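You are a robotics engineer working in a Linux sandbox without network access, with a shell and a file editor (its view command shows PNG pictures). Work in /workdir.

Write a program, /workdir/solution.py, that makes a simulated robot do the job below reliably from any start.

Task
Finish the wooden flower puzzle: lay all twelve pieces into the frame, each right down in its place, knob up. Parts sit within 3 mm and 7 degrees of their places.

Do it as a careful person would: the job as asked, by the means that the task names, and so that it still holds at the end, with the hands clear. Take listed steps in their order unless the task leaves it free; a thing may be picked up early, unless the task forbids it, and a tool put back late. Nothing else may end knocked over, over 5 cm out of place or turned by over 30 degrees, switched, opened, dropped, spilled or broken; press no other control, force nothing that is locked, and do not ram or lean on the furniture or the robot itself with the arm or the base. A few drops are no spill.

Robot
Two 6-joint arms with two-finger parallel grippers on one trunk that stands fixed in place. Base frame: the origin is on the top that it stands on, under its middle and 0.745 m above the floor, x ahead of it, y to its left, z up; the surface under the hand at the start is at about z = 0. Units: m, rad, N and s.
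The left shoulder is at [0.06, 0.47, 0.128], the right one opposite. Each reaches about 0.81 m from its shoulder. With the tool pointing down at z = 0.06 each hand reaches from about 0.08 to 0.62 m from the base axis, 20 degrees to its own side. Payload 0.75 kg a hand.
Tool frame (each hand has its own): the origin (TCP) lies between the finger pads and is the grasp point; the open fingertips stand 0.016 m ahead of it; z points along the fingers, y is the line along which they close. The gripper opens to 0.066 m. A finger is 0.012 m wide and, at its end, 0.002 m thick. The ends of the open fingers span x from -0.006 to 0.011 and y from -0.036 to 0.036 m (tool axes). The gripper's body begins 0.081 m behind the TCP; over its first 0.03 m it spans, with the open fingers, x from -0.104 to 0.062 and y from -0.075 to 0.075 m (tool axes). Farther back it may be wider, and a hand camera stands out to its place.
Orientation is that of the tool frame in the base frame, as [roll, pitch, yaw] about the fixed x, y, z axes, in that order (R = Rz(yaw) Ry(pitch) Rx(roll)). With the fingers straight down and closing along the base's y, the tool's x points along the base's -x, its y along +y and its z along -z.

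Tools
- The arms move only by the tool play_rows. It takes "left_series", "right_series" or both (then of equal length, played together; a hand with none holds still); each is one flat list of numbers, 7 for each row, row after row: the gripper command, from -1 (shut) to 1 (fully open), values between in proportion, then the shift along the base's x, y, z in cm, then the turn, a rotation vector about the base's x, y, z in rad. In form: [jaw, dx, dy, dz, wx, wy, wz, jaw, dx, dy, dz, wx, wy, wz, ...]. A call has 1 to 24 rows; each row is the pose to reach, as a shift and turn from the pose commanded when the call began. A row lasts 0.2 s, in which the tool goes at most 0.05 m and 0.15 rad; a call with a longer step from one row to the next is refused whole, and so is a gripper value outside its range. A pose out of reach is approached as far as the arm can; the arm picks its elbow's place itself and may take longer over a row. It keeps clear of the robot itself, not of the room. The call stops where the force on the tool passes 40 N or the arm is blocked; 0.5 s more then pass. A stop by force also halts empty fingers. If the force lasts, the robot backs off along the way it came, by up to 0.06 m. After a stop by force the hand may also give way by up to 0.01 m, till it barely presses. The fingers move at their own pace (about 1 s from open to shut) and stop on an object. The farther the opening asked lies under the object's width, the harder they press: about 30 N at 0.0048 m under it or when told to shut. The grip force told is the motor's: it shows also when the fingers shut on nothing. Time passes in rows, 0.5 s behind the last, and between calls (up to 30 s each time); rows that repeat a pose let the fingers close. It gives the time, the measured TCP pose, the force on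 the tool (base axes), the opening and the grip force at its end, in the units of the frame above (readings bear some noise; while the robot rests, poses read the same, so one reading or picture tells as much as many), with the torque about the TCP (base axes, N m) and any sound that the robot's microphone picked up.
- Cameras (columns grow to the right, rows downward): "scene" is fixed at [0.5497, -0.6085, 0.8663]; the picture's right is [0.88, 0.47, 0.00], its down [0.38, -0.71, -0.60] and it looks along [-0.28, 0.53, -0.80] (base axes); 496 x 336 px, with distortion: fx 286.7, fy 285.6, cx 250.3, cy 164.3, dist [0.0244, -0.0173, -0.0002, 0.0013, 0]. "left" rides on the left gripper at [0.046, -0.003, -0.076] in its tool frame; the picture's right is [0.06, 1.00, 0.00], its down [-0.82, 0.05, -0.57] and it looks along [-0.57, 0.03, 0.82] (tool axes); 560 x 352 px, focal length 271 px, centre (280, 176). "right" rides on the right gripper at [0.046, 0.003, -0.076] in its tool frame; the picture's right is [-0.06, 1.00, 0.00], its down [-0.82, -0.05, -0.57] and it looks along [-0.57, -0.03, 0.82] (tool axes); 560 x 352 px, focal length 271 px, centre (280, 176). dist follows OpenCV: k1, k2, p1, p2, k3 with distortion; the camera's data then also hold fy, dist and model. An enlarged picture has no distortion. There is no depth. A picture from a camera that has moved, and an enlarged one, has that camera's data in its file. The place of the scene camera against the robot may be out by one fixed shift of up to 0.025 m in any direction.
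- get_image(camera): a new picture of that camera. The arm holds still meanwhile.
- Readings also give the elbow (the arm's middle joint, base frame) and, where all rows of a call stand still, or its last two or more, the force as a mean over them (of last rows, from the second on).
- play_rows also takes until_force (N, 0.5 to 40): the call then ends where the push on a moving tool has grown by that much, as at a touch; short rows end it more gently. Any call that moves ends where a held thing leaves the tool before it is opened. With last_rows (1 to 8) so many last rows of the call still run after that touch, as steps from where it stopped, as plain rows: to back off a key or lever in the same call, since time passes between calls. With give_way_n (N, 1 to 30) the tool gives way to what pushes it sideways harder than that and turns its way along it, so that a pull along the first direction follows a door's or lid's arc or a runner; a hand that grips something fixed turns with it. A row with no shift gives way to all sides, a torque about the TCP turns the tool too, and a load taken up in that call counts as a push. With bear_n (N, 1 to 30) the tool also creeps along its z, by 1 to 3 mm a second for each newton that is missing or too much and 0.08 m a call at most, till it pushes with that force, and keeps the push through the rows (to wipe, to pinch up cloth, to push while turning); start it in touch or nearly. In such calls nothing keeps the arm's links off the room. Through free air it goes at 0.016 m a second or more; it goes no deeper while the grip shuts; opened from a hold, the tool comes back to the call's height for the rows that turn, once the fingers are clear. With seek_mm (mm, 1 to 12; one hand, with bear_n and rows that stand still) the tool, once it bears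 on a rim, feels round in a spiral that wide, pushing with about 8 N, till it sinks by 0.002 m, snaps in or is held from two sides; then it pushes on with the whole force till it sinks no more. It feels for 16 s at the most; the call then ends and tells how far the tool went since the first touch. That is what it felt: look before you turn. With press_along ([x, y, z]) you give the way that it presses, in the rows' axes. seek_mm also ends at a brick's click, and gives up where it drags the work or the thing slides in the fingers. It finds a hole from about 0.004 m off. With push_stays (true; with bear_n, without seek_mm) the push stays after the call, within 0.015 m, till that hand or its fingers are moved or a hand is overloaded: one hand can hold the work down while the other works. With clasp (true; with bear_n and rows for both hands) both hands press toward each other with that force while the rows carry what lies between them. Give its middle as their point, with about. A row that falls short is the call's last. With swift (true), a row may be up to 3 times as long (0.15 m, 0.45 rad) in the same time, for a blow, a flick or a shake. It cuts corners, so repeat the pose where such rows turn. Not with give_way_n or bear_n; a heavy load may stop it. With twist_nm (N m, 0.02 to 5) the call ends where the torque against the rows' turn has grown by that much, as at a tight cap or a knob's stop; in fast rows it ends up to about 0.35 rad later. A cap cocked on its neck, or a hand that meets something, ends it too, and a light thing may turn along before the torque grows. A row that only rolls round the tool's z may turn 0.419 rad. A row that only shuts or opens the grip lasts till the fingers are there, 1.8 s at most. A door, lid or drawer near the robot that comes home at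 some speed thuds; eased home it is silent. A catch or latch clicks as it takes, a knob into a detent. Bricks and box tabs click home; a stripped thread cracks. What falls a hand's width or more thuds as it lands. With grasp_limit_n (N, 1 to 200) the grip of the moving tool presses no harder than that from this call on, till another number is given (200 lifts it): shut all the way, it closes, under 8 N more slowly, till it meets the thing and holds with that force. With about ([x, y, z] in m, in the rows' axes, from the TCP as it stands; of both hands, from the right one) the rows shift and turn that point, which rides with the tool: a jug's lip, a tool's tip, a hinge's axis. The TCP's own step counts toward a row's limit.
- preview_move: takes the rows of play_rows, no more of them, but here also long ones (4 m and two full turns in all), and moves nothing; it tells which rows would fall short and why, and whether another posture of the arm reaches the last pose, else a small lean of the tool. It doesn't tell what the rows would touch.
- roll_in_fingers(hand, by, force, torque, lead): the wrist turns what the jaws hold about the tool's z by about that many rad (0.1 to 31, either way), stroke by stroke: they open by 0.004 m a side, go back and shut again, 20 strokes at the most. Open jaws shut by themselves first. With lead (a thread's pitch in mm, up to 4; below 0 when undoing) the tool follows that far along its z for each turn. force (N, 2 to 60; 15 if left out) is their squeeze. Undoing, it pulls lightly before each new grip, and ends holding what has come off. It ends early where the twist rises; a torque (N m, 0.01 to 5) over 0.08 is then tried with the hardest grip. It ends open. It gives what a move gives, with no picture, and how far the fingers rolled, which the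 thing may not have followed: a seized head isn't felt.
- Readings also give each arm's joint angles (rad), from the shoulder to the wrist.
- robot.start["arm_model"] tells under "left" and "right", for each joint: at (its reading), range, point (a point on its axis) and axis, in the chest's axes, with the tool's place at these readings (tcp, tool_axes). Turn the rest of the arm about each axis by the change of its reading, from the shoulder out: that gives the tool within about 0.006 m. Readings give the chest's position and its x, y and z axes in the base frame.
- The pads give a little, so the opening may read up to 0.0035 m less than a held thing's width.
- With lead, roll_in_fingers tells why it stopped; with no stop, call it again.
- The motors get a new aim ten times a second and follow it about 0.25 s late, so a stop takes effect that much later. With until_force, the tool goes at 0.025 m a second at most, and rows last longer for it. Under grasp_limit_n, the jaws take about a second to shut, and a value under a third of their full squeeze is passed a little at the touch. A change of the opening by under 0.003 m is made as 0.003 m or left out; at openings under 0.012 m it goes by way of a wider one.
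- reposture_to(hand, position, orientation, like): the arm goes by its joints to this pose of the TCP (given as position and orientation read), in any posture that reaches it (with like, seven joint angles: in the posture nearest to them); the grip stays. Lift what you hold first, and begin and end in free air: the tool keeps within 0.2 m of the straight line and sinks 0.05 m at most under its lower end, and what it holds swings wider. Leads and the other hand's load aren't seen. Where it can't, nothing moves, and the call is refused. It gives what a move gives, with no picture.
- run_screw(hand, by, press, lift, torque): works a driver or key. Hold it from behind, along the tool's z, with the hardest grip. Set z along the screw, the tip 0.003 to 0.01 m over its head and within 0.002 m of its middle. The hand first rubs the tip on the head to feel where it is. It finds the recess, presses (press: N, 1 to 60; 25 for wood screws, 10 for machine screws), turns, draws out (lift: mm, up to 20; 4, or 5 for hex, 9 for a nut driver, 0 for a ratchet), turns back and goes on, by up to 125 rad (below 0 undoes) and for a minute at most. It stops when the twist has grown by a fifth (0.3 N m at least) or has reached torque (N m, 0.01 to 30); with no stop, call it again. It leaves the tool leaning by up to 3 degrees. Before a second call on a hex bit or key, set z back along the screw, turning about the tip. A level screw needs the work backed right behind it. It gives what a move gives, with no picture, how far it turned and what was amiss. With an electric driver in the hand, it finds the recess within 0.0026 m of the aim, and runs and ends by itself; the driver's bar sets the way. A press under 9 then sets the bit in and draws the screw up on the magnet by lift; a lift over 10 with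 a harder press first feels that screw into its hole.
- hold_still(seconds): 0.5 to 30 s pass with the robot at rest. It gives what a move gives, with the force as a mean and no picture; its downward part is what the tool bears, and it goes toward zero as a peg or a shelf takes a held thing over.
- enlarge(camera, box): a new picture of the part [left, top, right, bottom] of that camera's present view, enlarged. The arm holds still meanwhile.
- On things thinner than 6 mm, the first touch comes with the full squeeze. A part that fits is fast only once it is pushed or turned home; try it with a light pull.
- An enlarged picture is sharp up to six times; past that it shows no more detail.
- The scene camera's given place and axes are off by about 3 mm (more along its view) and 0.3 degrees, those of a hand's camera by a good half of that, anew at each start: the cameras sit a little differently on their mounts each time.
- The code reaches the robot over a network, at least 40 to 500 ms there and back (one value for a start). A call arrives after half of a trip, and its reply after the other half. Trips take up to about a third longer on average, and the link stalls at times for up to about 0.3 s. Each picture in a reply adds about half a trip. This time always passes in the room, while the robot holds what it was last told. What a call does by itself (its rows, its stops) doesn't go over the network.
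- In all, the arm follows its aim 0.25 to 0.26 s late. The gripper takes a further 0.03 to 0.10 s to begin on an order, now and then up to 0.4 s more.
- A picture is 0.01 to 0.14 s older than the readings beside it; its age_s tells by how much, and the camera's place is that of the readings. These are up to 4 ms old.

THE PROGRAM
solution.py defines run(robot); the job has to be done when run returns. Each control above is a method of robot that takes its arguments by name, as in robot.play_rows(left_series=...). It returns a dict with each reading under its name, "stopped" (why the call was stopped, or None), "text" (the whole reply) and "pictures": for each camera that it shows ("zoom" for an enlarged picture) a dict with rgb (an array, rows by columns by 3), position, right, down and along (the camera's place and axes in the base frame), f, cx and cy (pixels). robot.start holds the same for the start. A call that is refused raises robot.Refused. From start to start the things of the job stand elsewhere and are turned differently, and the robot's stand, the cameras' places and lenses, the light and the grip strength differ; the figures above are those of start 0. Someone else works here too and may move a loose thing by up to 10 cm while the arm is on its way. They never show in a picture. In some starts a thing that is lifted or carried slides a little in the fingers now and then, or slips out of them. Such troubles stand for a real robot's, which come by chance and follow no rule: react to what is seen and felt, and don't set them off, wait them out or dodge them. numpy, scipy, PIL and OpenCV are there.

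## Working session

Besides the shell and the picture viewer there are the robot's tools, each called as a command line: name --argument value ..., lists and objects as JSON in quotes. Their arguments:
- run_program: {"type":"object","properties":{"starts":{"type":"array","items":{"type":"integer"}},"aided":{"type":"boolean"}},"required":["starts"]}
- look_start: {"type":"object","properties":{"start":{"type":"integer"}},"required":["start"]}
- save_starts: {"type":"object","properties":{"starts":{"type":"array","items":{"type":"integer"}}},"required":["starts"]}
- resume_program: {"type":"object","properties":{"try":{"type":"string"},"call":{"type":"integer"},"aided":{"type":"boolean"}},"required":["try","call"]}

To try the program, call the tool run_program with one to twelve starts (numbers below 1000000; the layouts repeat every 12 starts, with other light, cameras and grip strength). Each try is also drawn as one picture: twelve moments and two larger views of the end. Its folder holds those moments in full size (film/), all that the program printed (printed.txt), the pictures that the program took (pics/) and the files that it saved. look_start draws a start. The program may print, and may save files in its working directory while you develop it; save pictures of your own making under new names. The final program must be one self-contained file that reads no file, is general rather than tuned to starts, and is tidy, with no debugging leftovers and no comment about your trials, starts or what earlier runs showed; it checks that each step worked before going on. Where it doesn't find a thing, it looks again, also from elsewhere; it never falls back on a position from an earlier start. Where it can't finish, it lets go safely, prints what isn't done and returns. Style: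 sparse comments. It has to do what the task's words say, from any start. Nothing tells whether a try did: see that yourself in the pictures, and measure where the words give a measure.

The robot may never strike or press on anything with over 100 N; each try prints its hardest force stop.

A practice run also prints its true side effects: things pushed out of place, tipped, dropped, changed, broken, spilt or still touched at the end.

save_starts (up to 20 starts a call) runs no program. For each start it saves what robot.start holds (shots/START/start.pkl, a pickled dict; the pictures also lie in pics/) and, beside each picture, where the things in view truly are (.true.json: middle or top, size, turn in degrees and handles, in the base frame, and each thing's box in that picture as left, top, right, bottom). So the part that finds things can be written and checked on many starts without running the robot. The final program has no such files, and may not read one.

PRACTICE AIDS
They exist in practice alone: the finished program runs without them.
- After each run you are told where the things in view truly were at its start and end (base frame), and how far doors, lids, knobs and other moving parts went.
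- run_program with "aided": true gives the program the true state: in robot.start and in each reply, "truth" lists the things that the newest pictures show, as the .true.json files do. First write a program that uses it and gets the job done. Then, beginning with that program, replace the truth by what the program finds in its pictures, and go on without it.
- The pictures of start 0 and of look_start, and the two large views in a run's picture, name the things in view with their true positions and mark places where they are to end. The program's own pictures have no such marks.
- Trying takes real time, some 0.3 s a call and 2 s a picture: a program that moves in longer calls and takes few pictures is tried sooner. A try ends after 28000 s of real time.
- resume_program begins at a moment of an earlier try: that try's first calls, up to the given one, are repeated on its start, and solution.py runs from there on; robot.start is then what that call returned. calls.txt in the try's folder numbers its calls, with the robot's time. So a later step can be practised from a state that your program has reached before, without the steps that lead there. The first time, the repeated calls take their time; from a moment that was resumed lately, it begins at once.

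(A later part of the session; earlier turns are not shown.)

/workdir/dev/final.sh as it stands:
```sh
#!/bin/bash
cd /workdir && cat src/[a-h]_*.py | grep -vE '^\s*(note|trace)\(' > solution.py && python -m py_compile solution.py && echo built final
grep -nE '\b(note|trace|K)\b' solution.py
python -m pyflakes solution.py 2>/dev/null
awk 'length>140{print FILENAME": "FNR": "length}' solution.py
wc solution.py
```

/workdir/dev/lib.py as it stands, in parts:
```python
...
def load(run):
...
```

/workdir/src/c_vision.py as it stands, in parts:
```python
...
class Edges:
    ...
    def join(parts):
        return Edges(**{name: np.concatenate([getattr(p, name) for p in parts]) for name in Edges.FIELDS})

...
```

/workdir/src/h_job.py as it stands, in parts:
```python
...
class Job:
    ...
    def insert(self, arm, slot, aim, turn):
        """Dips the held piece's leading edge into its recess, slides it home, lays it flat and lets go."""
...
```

```bash
cd /workdir && cat src/c_vision.py src/d_pieces.py
```

```text
# ---------------------------------------------------------------- fitting edge models to pictures


class Edges:
    """Edge samples. Going along its normal, each has a colour step at `first` and another at `second`.
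    The second step of a wall shows only when the wall faces the camera. A `plain` one has even paint before it,
    and its second step counts only while the two blur into one."""

    FIELDS = ('first', 'second', 'normal', 'tangent', 'before', 'between', 'after', 'wall', 'plain', 'weight')

    def __init__(self, first, second, normal, before, between, after, wall=False, plain=False, weight=1.0, tangent=None):
        count = len(first)
        self.first, self.second = first, second
        self.normal = normal if normal.shape[1] == 3 else lift(normal)
        self.tangent = np.cross((0, 0, 1), self.normal) if tangent is None else np.broadcast_to(tangent, (count, 3))
        self.before, self.between, self.after = (np.broadcast_to(c, (count, 3)) for c in (before, between, after))
        self.wall, self.plain, self.weight = (np.broadcast_to(v, count) for v in (wall, plain, weight))

    @staticmethod
    def join(parts):
        return Edges(**{name: np.concatenate([getattr(p, name) for p in parts]) for name in Edges.FIELDS})

    def only(self, keep):
        return Edges(**{name: getattr(self, name)[keep] for name in Edges.FIELDS})

    def moved(self, T):
        out = self.only(slice(None))
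        out.first, out.second = apply(T, self.first), apply(T, self.second)
        out.normal, out.tangent = self.normal @ T[:3, :3].T, self.tangent @ T[:3, :3].T
        return out


def stroke(points, normals, width, ground, ink):
    return Edges(lift(points - width / 2 * normals), lift(points + width / 2 * normals), normals, ground, ink, ground)


def frame_edges():
    points, normals = walk(FRAME_OUTLINE, 5)
    parts = [Edges(lift(points), lift(points, -FRAME_HEIGHT), normals, print_colour(points), WALL, TABLE, True, weight=0.0)]
    for recess in RECESSES:
        points, normals = walk(recess, 3)
        parts.append(Edges(lift(points), lift(points, -RECESS_DEPTH), -normals, print_colour(points), WALL, FLOOR, True))
    x = np.arange(-138, 139, 3.0)
    points, normals = np.c_[x, wave(x)], unit(np.c_[wave(x - 0.5) - wave(x + 0.5), np.ones(len(x))])
    clear = np.all([depth_in(recess, points) < -3 for recess in RECESSES], 0)
    parts.append(Edges(lift(points), lift(points), normals, PINK, CREAM, CREAM).only(clear))
    for stem in STEMS:
        points, normals = walk(np.array(stem), 3, False, 2)
        parts.append(stroke(points, normals, 2.1, print_colour(points), INK))
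    for x, y, a, b in CLOUDS:
        ring = polar(1.0, np.linspace(0, 360, int(1.5 * a), endpoint=False))
        points = ring * (a, b) + (x, y)
        clear = np.all([np.hypot(*((points - c[:2]) / np.add(c[2:], 1.5)).T) > 1 for c in CLOUDS if c[0] != x], 0)
        ground = print_colour(points)
        parts.append(Edges(lift(points), lift(points), unit(ring / (a, b)), CLOUD, ground, ground).only(clear))
    return Edges.join(parts)


FRAME_EDGES = frame_edges()
FINGER_PARTS = [np.array([(8.3, 0, 16.6), (8.3, 2.2, 16.6), (-2.3, 0, 16.6), (19.5, 23, -34), (-28, 5.5, -50), (-28, 70, -50)]),
                np.array([(23, 8, -39), (23, 70, -39), (-28, 70, -50), (-28, 20, -50)])]


class View:
    """A picture, with the camera's pose in the world and the part of it that the fingers leave free.
    Where glare pales a model's edges, their contrast is raised by up to `gain`."""

    def __init__(self, picture, camera, mount, opening):
        self.rgb, self.f = picture['rgb'], picture['f']
        self.centre = np.array([picture['cx'], picture['cy']]) - 0.5
        self.camera, self.zoom, self.gain = camera, picture['f'] / 271, 1.0
        self.log = np.log(self.rgb.astype('f4') + 20)
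        self.blurs = {}
        self.free = cv2.dilate((self.rgb.min(2) < 248).astype('u1'), np.ones((9, 9), 'u1'))
        self.free[[0, 1, -2, -1]] = self.free[:, [0, 1, -2, -1]] = 0
        for part, side in product(FINGER_PARTS, (-1, 1)):
            self.hide(self.free, apply(inv(mount), (part + (0, opening / 2, 0)) * (1, side, 1)), 3.5 * self.zoom)

    def but(self, **changes):
        other = copy.copy(self)
        vars(other).update(changes)
        return other

    def pixels(self, points):
        return self.f * points[..., :2] / np.maximum(points[..., 2:], 3) + self.centre

    def hide(self, mask, points, margin):
        hull = cv2.convexHull(np.clip(self.pixels(points), -2e4, 2e4).round().astype('i4'))
        cv2.fillConvexPoly(mask, hull, 0)
        cv2.polylines(mask, [hull], True, 0, int(2 * margin + 1))

    def blurred(self, sigma):
        if sigma not in self.blurs:
            self.blurs[sigma] = cv2.GaussianBlur(self.log, (0, 0), sigma)
        return self.blurs[sigma]

    def on_plane(self, pixels, z):
        rays = lift((np.atleast_2d(pixels) - self.centre) / self.f, 1.0) @ self.camera[:3, :3].T
        return self.camera[:3, 3] + rays * (z - self.camera[2, 3]) / np.minimum(rays[:, 2:], -0.05)

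    def sees(self, points):
        points = apply(inv(self.camera), points)
        return (points[:, 2] > 20) & (sample(self.free, self.pixels(points)[None], True)[0] > 0)


def sample(image, pixels, nearest=False):
    pixels = np.ascontiguousarray(pixels, 'f4')
    return cv2.remap(image, pixels, None, cv2.INTER_NEAREST if nearest else cv2.INTER_LINEAR, borderMode=cv2.BORDER_REPLICATE)


def responses(view, edges, T, reach, sigma):
    """How well the picture shows each visible edge sample at each offset along its normal. T is in camera axes."""
    X = apply(T, edges.first)
    at = view.pixels(X)
    seen = np.flatnonzero((X[:, 2] > 20) & (sample(view.free, at[None], True)[0] > 0))
    if len(seen) < 6:
        return None
    X, at, R = X[seen], at[seen], T[:3, :3].T
    along = unit(view.pixels(X + 0.1 * edges.tangent[seen] @ R) - at)
    across = outward(along)
    across *= np.sign(((view.pixels(X + 0.1 * edges.normal[seen] @ R) - at) * across).sum(1, keepdims=True))
    gap = ((view.pixels(apply(T, edges.second[seen])) - at) * across).sum(1)
    hidden = (edges.wall[seen] & (gap <= 0))[:, None]
    gap = np.maximum(gap, 0)
    step1 = np.where(hidden, edges.after[seen], edges.between[seen]) - edges.before[seen]
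    step2 = np.where(hidden | (edges.plain[seen] & (gap > 3))[:, None], 0, edges.after[seen] - edges.between[seen])
    step2 = step2 * edges.weight[seen, None]
    spacing = 0.6 * sigma
    count, lead = int(np.ceil(reach / spacing)) + 2, int(2.4 * view.f / X[:, 2].mean() / spacing)
    lead *= bool(lead > 6 and edges.plain.any())
    offsets = np.arange(-count - lead, count + 1) * spacing
    image, aside, slopes = view.blurred(sigma), 1.2 * sigma * along[:, None], []
    for step, shift in ((step1, 0 * gap), (step2, gap)):
        where = at[:, None] + (offsets + shift[:, None])[..., None] * across[:, None]
        profile = np.einsum('ndc,nc->nd', sample(image, where - aside) + sample(image, where + aside), step)
        slopes.append(1.2 * (profile[:, 2:] - profile[:, :-2]))
    response, offsets = (slopes[0] + slopes[1])[:, lead:], offsets[lead + 1:-1]
    if lead:
        response -= edges.plain[seen, None] * sliding_window_view(np.abs(slopes[0][:, :-7]), lead - 6, 1).max(2)
    overlap = np.exp(-0.35 * (gap / sigma) ** 2)
    size = np.sqrt(np.maximum((step1 ** 2 + step2 ** 2 + 2 * overlap[:, None] * step1 * step2).sum(1), 0.02))
    response *= sample(view.free, at[:, None] + offsets[:, None] * across[:, None], True)
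    return seen, X, across, offsets, response / (size * (0.5 * size + 0.05))[:, None]


def nearest_peaks(offsets, response, reach):
    inner = response[:, 1:-1]
    quality = np.tanh(inner) * ((inner > response[:, :-2]) & (inner >= response[:, 2:]))
    best = np.argmax(quality / (1 + (offsets[1:-1] / reach) ** 2), 1)
    rows = np.arange(len(best))
    a, b, c = (response[rows, best + k] for k in range(3))
    between = np.clip(0.5 * (a - c) / np.minimum(a - 2 * b + c, -1e-9), -1, 1)
    return offsets[best + 1] + (offsets[1] - offsets[0]) * between, np.clip(quality[rows, best], 0, 1)


class Fit:
    """A pose, the share of the visible edge samples that agree with it, and their number."""

    def __init__(self, T, score=0.0, count=0):
        self.T, self.score, self.count = T, score, count


def best_of(fits):
    return max(fits, key=lambda f: f.score, default=Fit(None))


def seen_from(edges, T):
    """A model may depend on where the camera is. T is its pose in camera axes."""
    return edges(inv(T)[:3, 3]) if callable(edges) else edges


def matches(view, edges, T, reach, sigma):
    """For each visible edge sample: how it moves with the pose, how far off its edge is, and how clear that is."""
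    T = inv(view.camera) @ T
    model = seen_from(edges, T)
    found = responses(view, model, T, reach, sigma)
    if found is None:
        return np.zeros((0, 6)), [], []
    seen, X, across, offsets, response = found
    response *= np.clip(0.9 / max(np.quantile(response.max(1), 0.6), 0.01), 1, view.gain)
    pull = np.c_[across, -(across * X[:, :2]).sum(1) / X[:, 2]] * view.f / X[:, 2:] @ T[:3, :3]
    return (np.c_[pull, np.cross(model.first[seen], pull)], *nearest_peaks(offsets, response, reach))


def fit(views, edges, guess, stages, spread, prior=None):
    """Moves a model onto the edges in some pictures. Stages are (reach, blur) in pixels; spread is how far the pose
    may lie from the prior, in the model's own axes."""
    T, prior, stiffness = guess, guess if prior is None else prior, np.diag(1 / np.square(spread))
    for reach, sigma in stages:
        J, offset, quality = map(np.concatenate, zip(*(matches(view, edges, T, reach, sigma) for view in views)))
        if not len(J):
            return Fit(guess)
        home, x = stiffness @ twist(inv(T) @ prior), np.zeros(6)
        for tolerance in np.geomspace(0.7 * reach, max(0.4, 0.12 * reach), 6):
            weight = (quality / (1 + ((offset - J @ x) / tolerance) ** 2) / (0.5 * sigma)) ** 2
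            x = np.linalg.solve(J.T @ (J * weight[:, None]) + stiffness, J.T @ (weight * offset) + home)
        T = T @ pose(x[:3], x[3:])
    agree = quality * np.exp(-((offset - J @ x) / sigma) ** 2)
    return Fit(T, agree.mean(), len(agree))


def narrowing(reach):
    """Stages of a fit that starts this many pixels off."""
    return [(r, max(0.8, round(r / 5, 1))) for r in (reach, 0.7 * reach, 0.5 * reach, 0.35 * reach) if r > 3] + [(3, 0.8), (2, 0.8)]


def slide(view, edges, guesses, reach, sigma):
    """Shifts each guess across the picture to where most of its edges fit; returns these poses, best first."""
    steps = np.arange(-reach, reach + 1e-6, 0.7 * sigma)
    shifts = np.stack(np.meshgrid(steps, steps), -1).reshape(-1, 2)
    out = []
    for guess in guesses:
        T = inv(view.camera) @ guess
        found = responses(view, seen_from(edges, T), T, 1.42 * reach, sigma)
        if found is not None:
            seen, X, across, offsets, response = found
            index = np.rint((across @ shifts.T - offsets[0]) / (offsets[1] - offsets[0])).astype(int)
            scores = np.take_along_axis(np.clip(np.tanh(response), 0, 1), index, 1).sum(0) / (len(seen) + 10)
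            middle = X.mean(0)
            target = middle + np.r_[shifts[scores.argmax()] * middle[2] / view.f, 0]
            out.append((scores.max(), view.camera @ pose(turn=np.cross(unit(middle), unit(target))) @ T))
    return [T for _, T in sorted(out, key=lambda item: -item[0])]


# ---------------------------------------------------------------- finding the frame


def refit_frame(view, edges, guess, reach=36, turn=0.14):
    """Fits the frame with the camera's pose in doubt. The reach is in pixels."""
    about = [view.camera @ pose(turn=(0, 0, a)) @ inv(view.camera) @ guess for a in np.arange(-turn, turn + 1e-6, 0.035)]
    stages = [(16, 2.5), (12, 2.0), (8, 1.5), (5, 1.0), (3, 0.8), (2, 0.8)]
    return best_of(fit([view], edges, T, stages, (50, 50, 50, 0.3, 0.3, 0.3)) for T in slide(view, edges, about, reach, 2.5)[:3])


def find_frame(view, edges):
    """Searches the whole picture for the frame by its pink band."""
    cell, half = 4.0, 45
    x, y = np.meshgrid(np.arange(-100, 800, cell), np.arange(-500, 500, cell))
    ground = np.c_[x.ravel(), y.ravel(), np.full(x.size, FRAME_HEIGHT)]
    pixels = view.pixels(apply(inv(view.camera), ground)).reshape(*x.shape, 2)
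    r, g, b = cv2.split(sample(view.blurred(1.0), pixels))
    pink = np.where((r + b - 2 * g > 0.13) & (b - g > 0.03), 1.0, -1.0).astype('f4') * sample(view.free, pixels, True)
    local = np.stack(np.meshgrid(*[np.arange(-half, half + 1) * cell] * 2), -1).reshape(-1, 2)
    inside = depth_in(FRAME_OUTLINE, local)
    band = (inside > 0) & (local[:, 1] < wave(local[:, 0])) & np.all([depth_in(p, local) < 0 for p in RECESSES], 0)
    template = np.where(band, 1.0, np.where(inside > -12, -0.1, 0)).reshape(2 * half + 1, -1).astype('f4')
    found = []
    for degrees in range(0, 360, 6):
        turned = cv2.warpAffine(template, cv2.getRotationMatrix2D((half, half), -degrees, 1), template.shape)
        scores = cv2.filter2D(pink + 0.6 * np.abs(pink), -1, turned, borderType=cv2.BORDER_CONSTANT)
        k = scores.argmax()
        found.append((scores.max(), flat(*ground[k, :2], np.radians(degrees), FRAME_HEIGHT)))
    found.sort(key=lambda item: -item[0])
    guesses = []
    for score, T in found:
        if score > max(60, 0.7 * found[0][0]) and all(abs(wrap(yaw_of(T) - yaw_of(G))) > 0.3 for G in guesses):
            guesses.append(T)
    return best_of(refit_frame(view, edges, T, 24 * view.zoom) for T in guesses[:4])


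# ---------------------------------------------------------------- finding the pieces


@cache
def face_edges(kind, sunk, held=False):
    """The print on a piece. Round a sunk piece, the gap widens the dark line."""
    paint = PAINT[kind.paint]
    points, normals = walk(kind.line, 1.5 + kind.radius / 60, margin=0.6)
    half = LINE_WIDTH / 2 * normals
    outer = points + half + 0.3 * sunk * normals
    parts = [Edges(lift(points - half), lift(outer), normals, paint, LINE, AROUND, plain=sunk or held, weight=1 - sunk / 2)]
    parts += [stroke(*walk(mark, 3, False), LINE_WIDTH, paint, LINE) for mark in kind.marks]
    for dot in kind.dots:
        normals = unit(np.array([dot, outward(dot)]))
        parts.append(stroke(np.array([dot, dot]), normals, 2.2, paint, LINE))
    return Edges.join(parts)


def behind_knob(points, eye, margin=0.7):
    """Which points the knob hides from the eye, in the piece's axes."""
    rays = eye - points
    top = np.clip((KNOB_HEIGHT - points[:, 2]) / np.maximum(rays[:, 2], 1), 0, 1)
    s = np.clip(-(points[:, :2] * rays[:, :2]).sum(1) / np.maximum((rays[:, :2] ** 2).sum(1), 1e-9), 0, top)
    return np.linalg.norm(points[:, :2] + s[:, None] * rays[:, :2], axis=1) < KNOB_RADIUS + margin


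def knob_edges(kind, eye, beyond):
    """The silhouette of the knob's head against the paint, and against the colour beyond the piece."""
    away, round_top = np.degrees(np.arctan2(-eye[1], -eye[0])), np.linspace(-90, 90, 13)
    far, near = polar(1.0, away + round_top), polar(1.0, away + np.linspace(105, 255, 6))
    steep = np.arctan2(np.hypot(*eye[:2]), eye[2]) * np.cos(np.radians(round_top))[:, None]
    top = np.c_[far * (KNOB_RADIUS - KNOB_ROUNDING * (1 - np.cos(steep))), KNOB_HEIGHT - KNOB_ROUNDING * (1 - np.sin(steep))]
    sides = np.array([(*far[k] * KNOB_RADIUS, z) for k in (0, -1) for z in (10, 13, 16)])
    points, normals = np.r_[top, lift(near * KNOB_RADIUS, KNOB_NECK), sides], np.r_[far, near, unit(sides[:, :2])]
    tangents = np.r_[lift(-outward(normals[:-len(sides)])), np.tile((0, 0, 1), (len(sides), 1))]
    behind = eye + (points - eye) * eye[2] / np.maximum(eye[2] - points[:, 2:], 1)
    ground = np.where(depth_in(kind.line, behind)[:, None] > 0, PAINT[kind.paint], beyond)
    return Edges(points, points, normals, KNOB, ground, ground, tangent=tangents)


@cache
def piece_edges(kind, sunk=False, knob=True, held=False):
    face = face_edges(kind, sunk, held)
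    beyond = (PINK + CREAM) / 2 if sunk and kind is not MIDDLE else PAINT[kind.paint]

    def model(eye):
        visible = face.only(~behind_knob(face.first, eye))
        return Edges.join([visible, knob_edges(kind, eye, beyond)]) if knob else visible
    return model


TINT = {'green': np.array([-1.0, 1.3, -0.3]), 'yellow': np.array([0.2, 0.6, -0.8]), 'orange': np.array([1.0, -0.3, -0.7]),
        'brown': np.array([1.0, -1.0, -0.3])}


def scan(view, kind, point, reach):
    """Level poses near a point at which the kind's printed lines fit the picture, best first."""
    reach, half = int(reach), int(reach + kind.radius + 3)
    x, y = np.meshgrid(*[np.arange(-half, half + 1.0)] * 2)
    X = apply(inv(view.camera), point + np.stack([x, y, 0 * x], -1))
    where = view.pixels(X)
    patch = sample(view.blurred(max(0.3, round(0.6 * view.f / X[half, half, 2], 1))), where)
    free = cv2.erode(sample(view.free, where, True), np.ones((3, 3), 'u1'))
    light, tint = patch[..., :2].mean(2), cv2.GaussianBlur(patch @ TINT[kind.paint].astype('f4'), (0, 0), 1.0)
    xx, xy, yy = (cv2.Sobel(light, -1, *order) / 4 for order in ((2, 0), (1, 1), (0, 2)))
    dx, dy = (cv2.Sobel(tint, -1, *order) / 8 for order in ((1, 0), (0, 1)))
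    c, s = polar(1.0, np.arange(16) * 22.5).T[..., None, None].astype('f4')
    ridge = np.tanh(np.maximum(c * c * xx + 2 * c * s * xy + s * s * yy, 0) / 0.15)
    border = np.tanh(np.maximum(-c * dx - s * dy, 0) / 0.06)
    windows = sliding_window_view(np.r_[0.5 * (ridge + border), ridge] * free, (2 * reach + 1,) * 2, (1, 2))
    parts = [walk(kind.line, kind.radius / 12)] + [walk(mark, kind.radius / 12, False) for mark in kind.marks]
    points, normals = (np.concatenate(p) for p in zip(*parts))
    layer, facing = 16 * (np.arange(len(points)) >= len(parts[0][0])), np.arctan2(normals[:, 1], normals[:, 0])
    found = []
    for yaw in np.arange(0, 2 * np.pi / kind.symmetry, 1.8 / kind.radius):
        u, v = np.rint(put(flat(0, 0, yaw), points)).astype(int).T + half - reach
        scores = windows[layer + np.rint((facing + yaw) * 8 / np.pi).astype(int) % 16, v, u].mean(0)
        row, column = np.unravel_index(scores.argmax(), scores.shape)
        found.append((scores.max(), flat(point[0] + column - reach, point[1] + row - reach, yaw, point[2])))
    return sorted(found, key=lambda item: -item[0])


def fit_piece(view, kind, guess, sunk, reach=3.0, spread=(6, 6, 4, 0.2, 0.2, 0.2)):
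    """Fits the face, then the knob too, from several tilts. The reach is in mm."""
    view = view.but(gain=2.0)
    scale, whole = view.f / apply(inv(view.camera), guess[:3, 3])[2], piece_edges(kind, sunk)
    face = fit([view], piece_edges(kind, sunk, knob=False), guess, narrowing(reach * scale), spread)
    best = fit([view], whole, face.T, narrowing(2 * scale), spread, prior=guess)
    for tip in polar(0.28, np.arange(0, 360, 60)):
        if 0.2 < best.score < 0.55:
            start = levelled(face.T, face.T[2, 3]) @ pose(turn=(*tip, 0))
            best = best_of([best, fit([view], whole, start, narrowing(reach * scale), spread)])
    return best


def fit_in_recess(view, kind, guess):
    """Fits a piece that may lie flat in its recess or lean on the rim."""
    view = view.but(gain=2.0)
    scale, whole = view.f / apply(inv(view.camera), guess[:3, 3])[2], piece_edges(kind, True)
    leaning = [guess @ pose((0, 0, 2.5), (*tip, 0)) for tip in polar(0.14, np.arange(0, 360, 60))]
    reach, sigma, spread = 5 * scale, max(0.8, round(0.3 * scale, 1)), (6, 6, 4, 0.2, 0.2, 0.2)
    fits = [fit([view], whole, T, narrowing(2 * scale), spread) for T in slide(view, whole, [raised(guess, 5)] + leaning, reach, sigma)[:3]]
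    for T in slide(view, whole, [guess], reach, sigma):
        lying = fit([view], whole, levelled(T, guess[2, 3]), narrowing(2 * scale), (2, 2, 0.02, 1e-3, 1e-3, 0.05))
        fits.append(fit([view], whole, lying.T, narrowing(scale), spread))
    return best_of(fits)


def fit_in_fingers(view, kind, guess, tool):
    """Fits a held piece; if it isn't near the guess, also where it may have slipped to."""
    face, scale, spread = piece_edges(kind, knob=False, held=True), view.f / 105, (3, 3, 3, 0.04, 0.04, 0.1)
    grip = pose((0, 0, GRIP_HEIGHT))
    fits = [fit([view], face, guess, narrowing(3 * scale), spread)]
    for drops, tips, turn, reach in (((-2, 0, 2), (0,), 0.04, 3), ((-9, -6, -3, 0, 3), (-0.15, 0, 0.15), 0.25, 5)):
        guesses = [guess @ grip @ pose((0, 0, drop), tip * guess[:3, :3].T @ tool[:3, 1] + (0, 0, yaw)) @ inv(grip)
                   for drop, tip, yaw in product(drops, tips, np.linspace(-turn, turn, 3 if reach < 4 else 9))]
        starts = slide(view, face, guesses, reach * scale, round(reach * scale / 14, 1))[:reach]
        fits += [fit([view], face, T, narrowing(reach * scale / 3), spread, T if reach > 4 else guess) for T in starts]
        best = best_of(f for f in fits if np.all(np.abs(apply(inv(tool) @ f.T, (0, 0, GRIP_HEIGHT)) - PAD) < (7, 3.5, 13)))
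        if best.score > 0.42:
            break
    return best


def search_piece(view, kind, point, sunk, reach=14.0, tries=3):
    """The best fit of a kind at any turn, with its knob near a point."""
    found, starts = scan(view, kind, point, reach), []
    for score, T in found:
        apart = all(abs(wrap(yaw_of(T) - yaw_of(S), 2 * np.pi / kind.symmetry)) * kind.radius > 7 for S in starts)
        if apart and score > max(0.12, 0.8 * found[0][0]) and len(starts) < tries:
            starts.append(T)
    return best_of(fit_piece(view, kind, T, sunk) for T in starts)


def refit_piece(view, kind, guess, sunk):
    """The best fit near a guess, whatever the piece rests on."""
    pixel = view.pixels(apply(inv(view.camera), guess[:3, 3]))
    heights = [guess[2, 3]] if sunk else [THICKNESS, BOARD_HEIGHT + THICKNESS]
    fits = [search_piece(view, kind, view.on_plane(pixel, z)[0], sunk, 8) for z in heights]
    return best_of(fits + [fit_piece(view, kind, guess, sunk)] + ([fit_in_recess(view, kind, guess)] if sunk else []))


def paint_spots(view):
    """Where patches of the pieces' paints, of about their size, lie on the table."""
    r, g, b = cv2.split(view.blurred(1.0))
    around = cv2.medianBlur(np.ascontiguousarray(view.rgb[..., 1]), 41)
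    masks = {'green': (g - r > 0.07) & (g - b > 0.15),
             'yellow': (g - b - 1.2 * (r - g) > 0.32) & (g - r < 0.05),
             'orange': (r - g > 0.15) & (r - b > 0.62) & (g - b < 3.2 * (r - g)),
             'brown': (r - g > 0.19) & (g - b > 0.1) & (r - b < 0.85) & (g < np.log(around + 20.0) - 0.12)}
    for paint, mask in masks.items():
        mask = cv2.morphologyEx(mask * view.free, cv2.MORPH_OPEN, np.ones((3, 3), 'u1'))
        mask = cv2.morphologyEx(mask, cv2.MORPH_CLOSE, np.ones((7, 7), 'u1'))
        for contour in cv2.findContours(mask, cv2.RETR_EXTERNAL, cv2.CHAIN_APPROX_NONE)[0]:
            ground = view.on_plane(contour[:, 0], BOARD_HEIGHT + THICKNESS)
            shape = cv2.moments(ground[:, :2].astype('f4'))
            if 200 < shape['m00'] < 4500:
                yield paint, np.array([shape['m10'] / shape['m00'], shape['m01'] / shape['m00'], ground[0, 2]])
```

```bash
cd /workdir && cat > dev/moved.py <<'E'
import sys;sys.path.insert(0,'/workdir/dev')
from lib import *
for run in sorted(r for g in sys.argv[1:] for r in glob.glob('/workdir/runs/'+g)):
    try: L=load(run.split('/')[-1])
    except Exception as e: continue
    known=[];out=[]
    for i,l in enumerate(L):
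        if not l.get('truth'): continue
        for t in l['truth']:
            if 'centre' not in t or 'shirt' in t['name']: continue
            c=np.array(t['centre'])*1000
            if 'piece' in t['name'] and 'board' not in t['name'] and c[2]>25: continue
            if not any(n==t['name'] and np.linalg.norm(c[:2]-k[:2])<15 for n,k in known):
                same=[k for n,k in known if n==t['name']]
                if i>26 or (same and 'petal' not in t['name']):
                    near=min(same,key=lambda k:np.linalg.norm(k[:2]-c[:2])) if same else None
                    foot=min(np.hypot(c[0]-60,c[1]-470),np.hypot(c[0]-60,c[1]+470))
                    if near is not None and np.linalg.norm(near[:2]-c[:2])<110 and not l['load']: out.append(f"@{i} {t['name'][:-6]} {near[:2].round()}->{c.round()} tilt {t['tilt']} foot {foot:.0f}")
                known.append((t['name'],c))
    print(run[-12:],' | '.join(out))
E
python dev/moved.py '027_*' '028_*' '030_*' '033_*' 2>&1 | cut -c1-330
```

```text
s/027_start4 @70 broad leaf [129.  -5.]->[116. -66.  14.] tilt 0 foot 408
s/027_start7 @124 yellow petal [356. 186.]->[402. 252.  22.] tilt 0 foot 406
s/027_start8 
s/027_start9 
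/028_start12 
/028_start13 @60 small leaf [281. 245.]->[309. 183.  22.] tilt 0 foot 380
/028_start14 
/028_start15 
/028_start17 
/028_start18 
/028_start22 
/028_start23 @56 small leaf [162. 290.]->[143. 295.  14.] tilt 0 foot 194
030_start105 @95 yellow petal [ 213. -259.]->[ 178. -186.   14.] tilt 0 foot 308
030_start107 @76 brown stalk [399. 346.]->[309. 328.  22.] tilt 0 foot 287
030_start200 
030_start201 
030_start202 @38 long leaf [ 442. -300.]->[ 420. -241.   22.] tilt 0 foot 427
030_start203 @145 yellow petal [256. 400.]->[228. 424.  14.] tilt 0 foot 174
030_start204 
030_start205 
030_start206 
030_start207 
030_start208 
030_start209 
033_start201 @58 small leaf [249. 256.]->[277. 206.  22.] tilt 0 foot 342 | @59 small leaf [277. 206.]->[289. 186.  22.] tilt 0 foot 365
033_start203 
033_start216 @104 yellow petal [192. 367.]->[148. 324.  14.] tilt 0 foot 170
033_start217 @27 large leaf [355. 353.]->[314. 313.  22.] tilt 0 foot 299
033_start218 
033_start219 @38 long leaf [ 438. -286.]->[ 420. -218.   22.] tilt 0 foot 439
033_start220 
033_start221 @116 yellow petal [ 433. -358.]->[ 396. -296.   22.] tilt 0 foot 378
033_start222 
033_start223 
033_start224 @126 yellow petal [ 386. -310.]->[ 316. -373.   22.] tilt 0 foot 274
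033_start226 @138 yellow petal [443. 198.]->[436. 257.  22.] tilt 0 foot 432
```

```bash
cd /workdir && dev/final.sh && cp solution.py backup/final_3.py && grep -n "#" solution.py | grep -v -- "-----" ; rm -f runs/02[0-6]_*/log.pkl
```

```text
built final
 1696 10158 82766 solution.py
133:# Frame axes: origin in the middle of the top face, x toward the flower.
134:# Piece axes: origin on the top face under the knob, x toward the tip.
140:PAD, GRIP_HEIGHT = np.array([2.5, 0, 8.0]), 13.0  # where the finger pads take the knob, in tool and in piece axes
647:DROOP = np.array([0, 32, 32, 55, 30, 0]) * 1e-6  # rad for each mm of the hand's lever
1550:        if kind is PETAL and descent.height < 2.5:  # right out against the wall, which leaves room for the others
```

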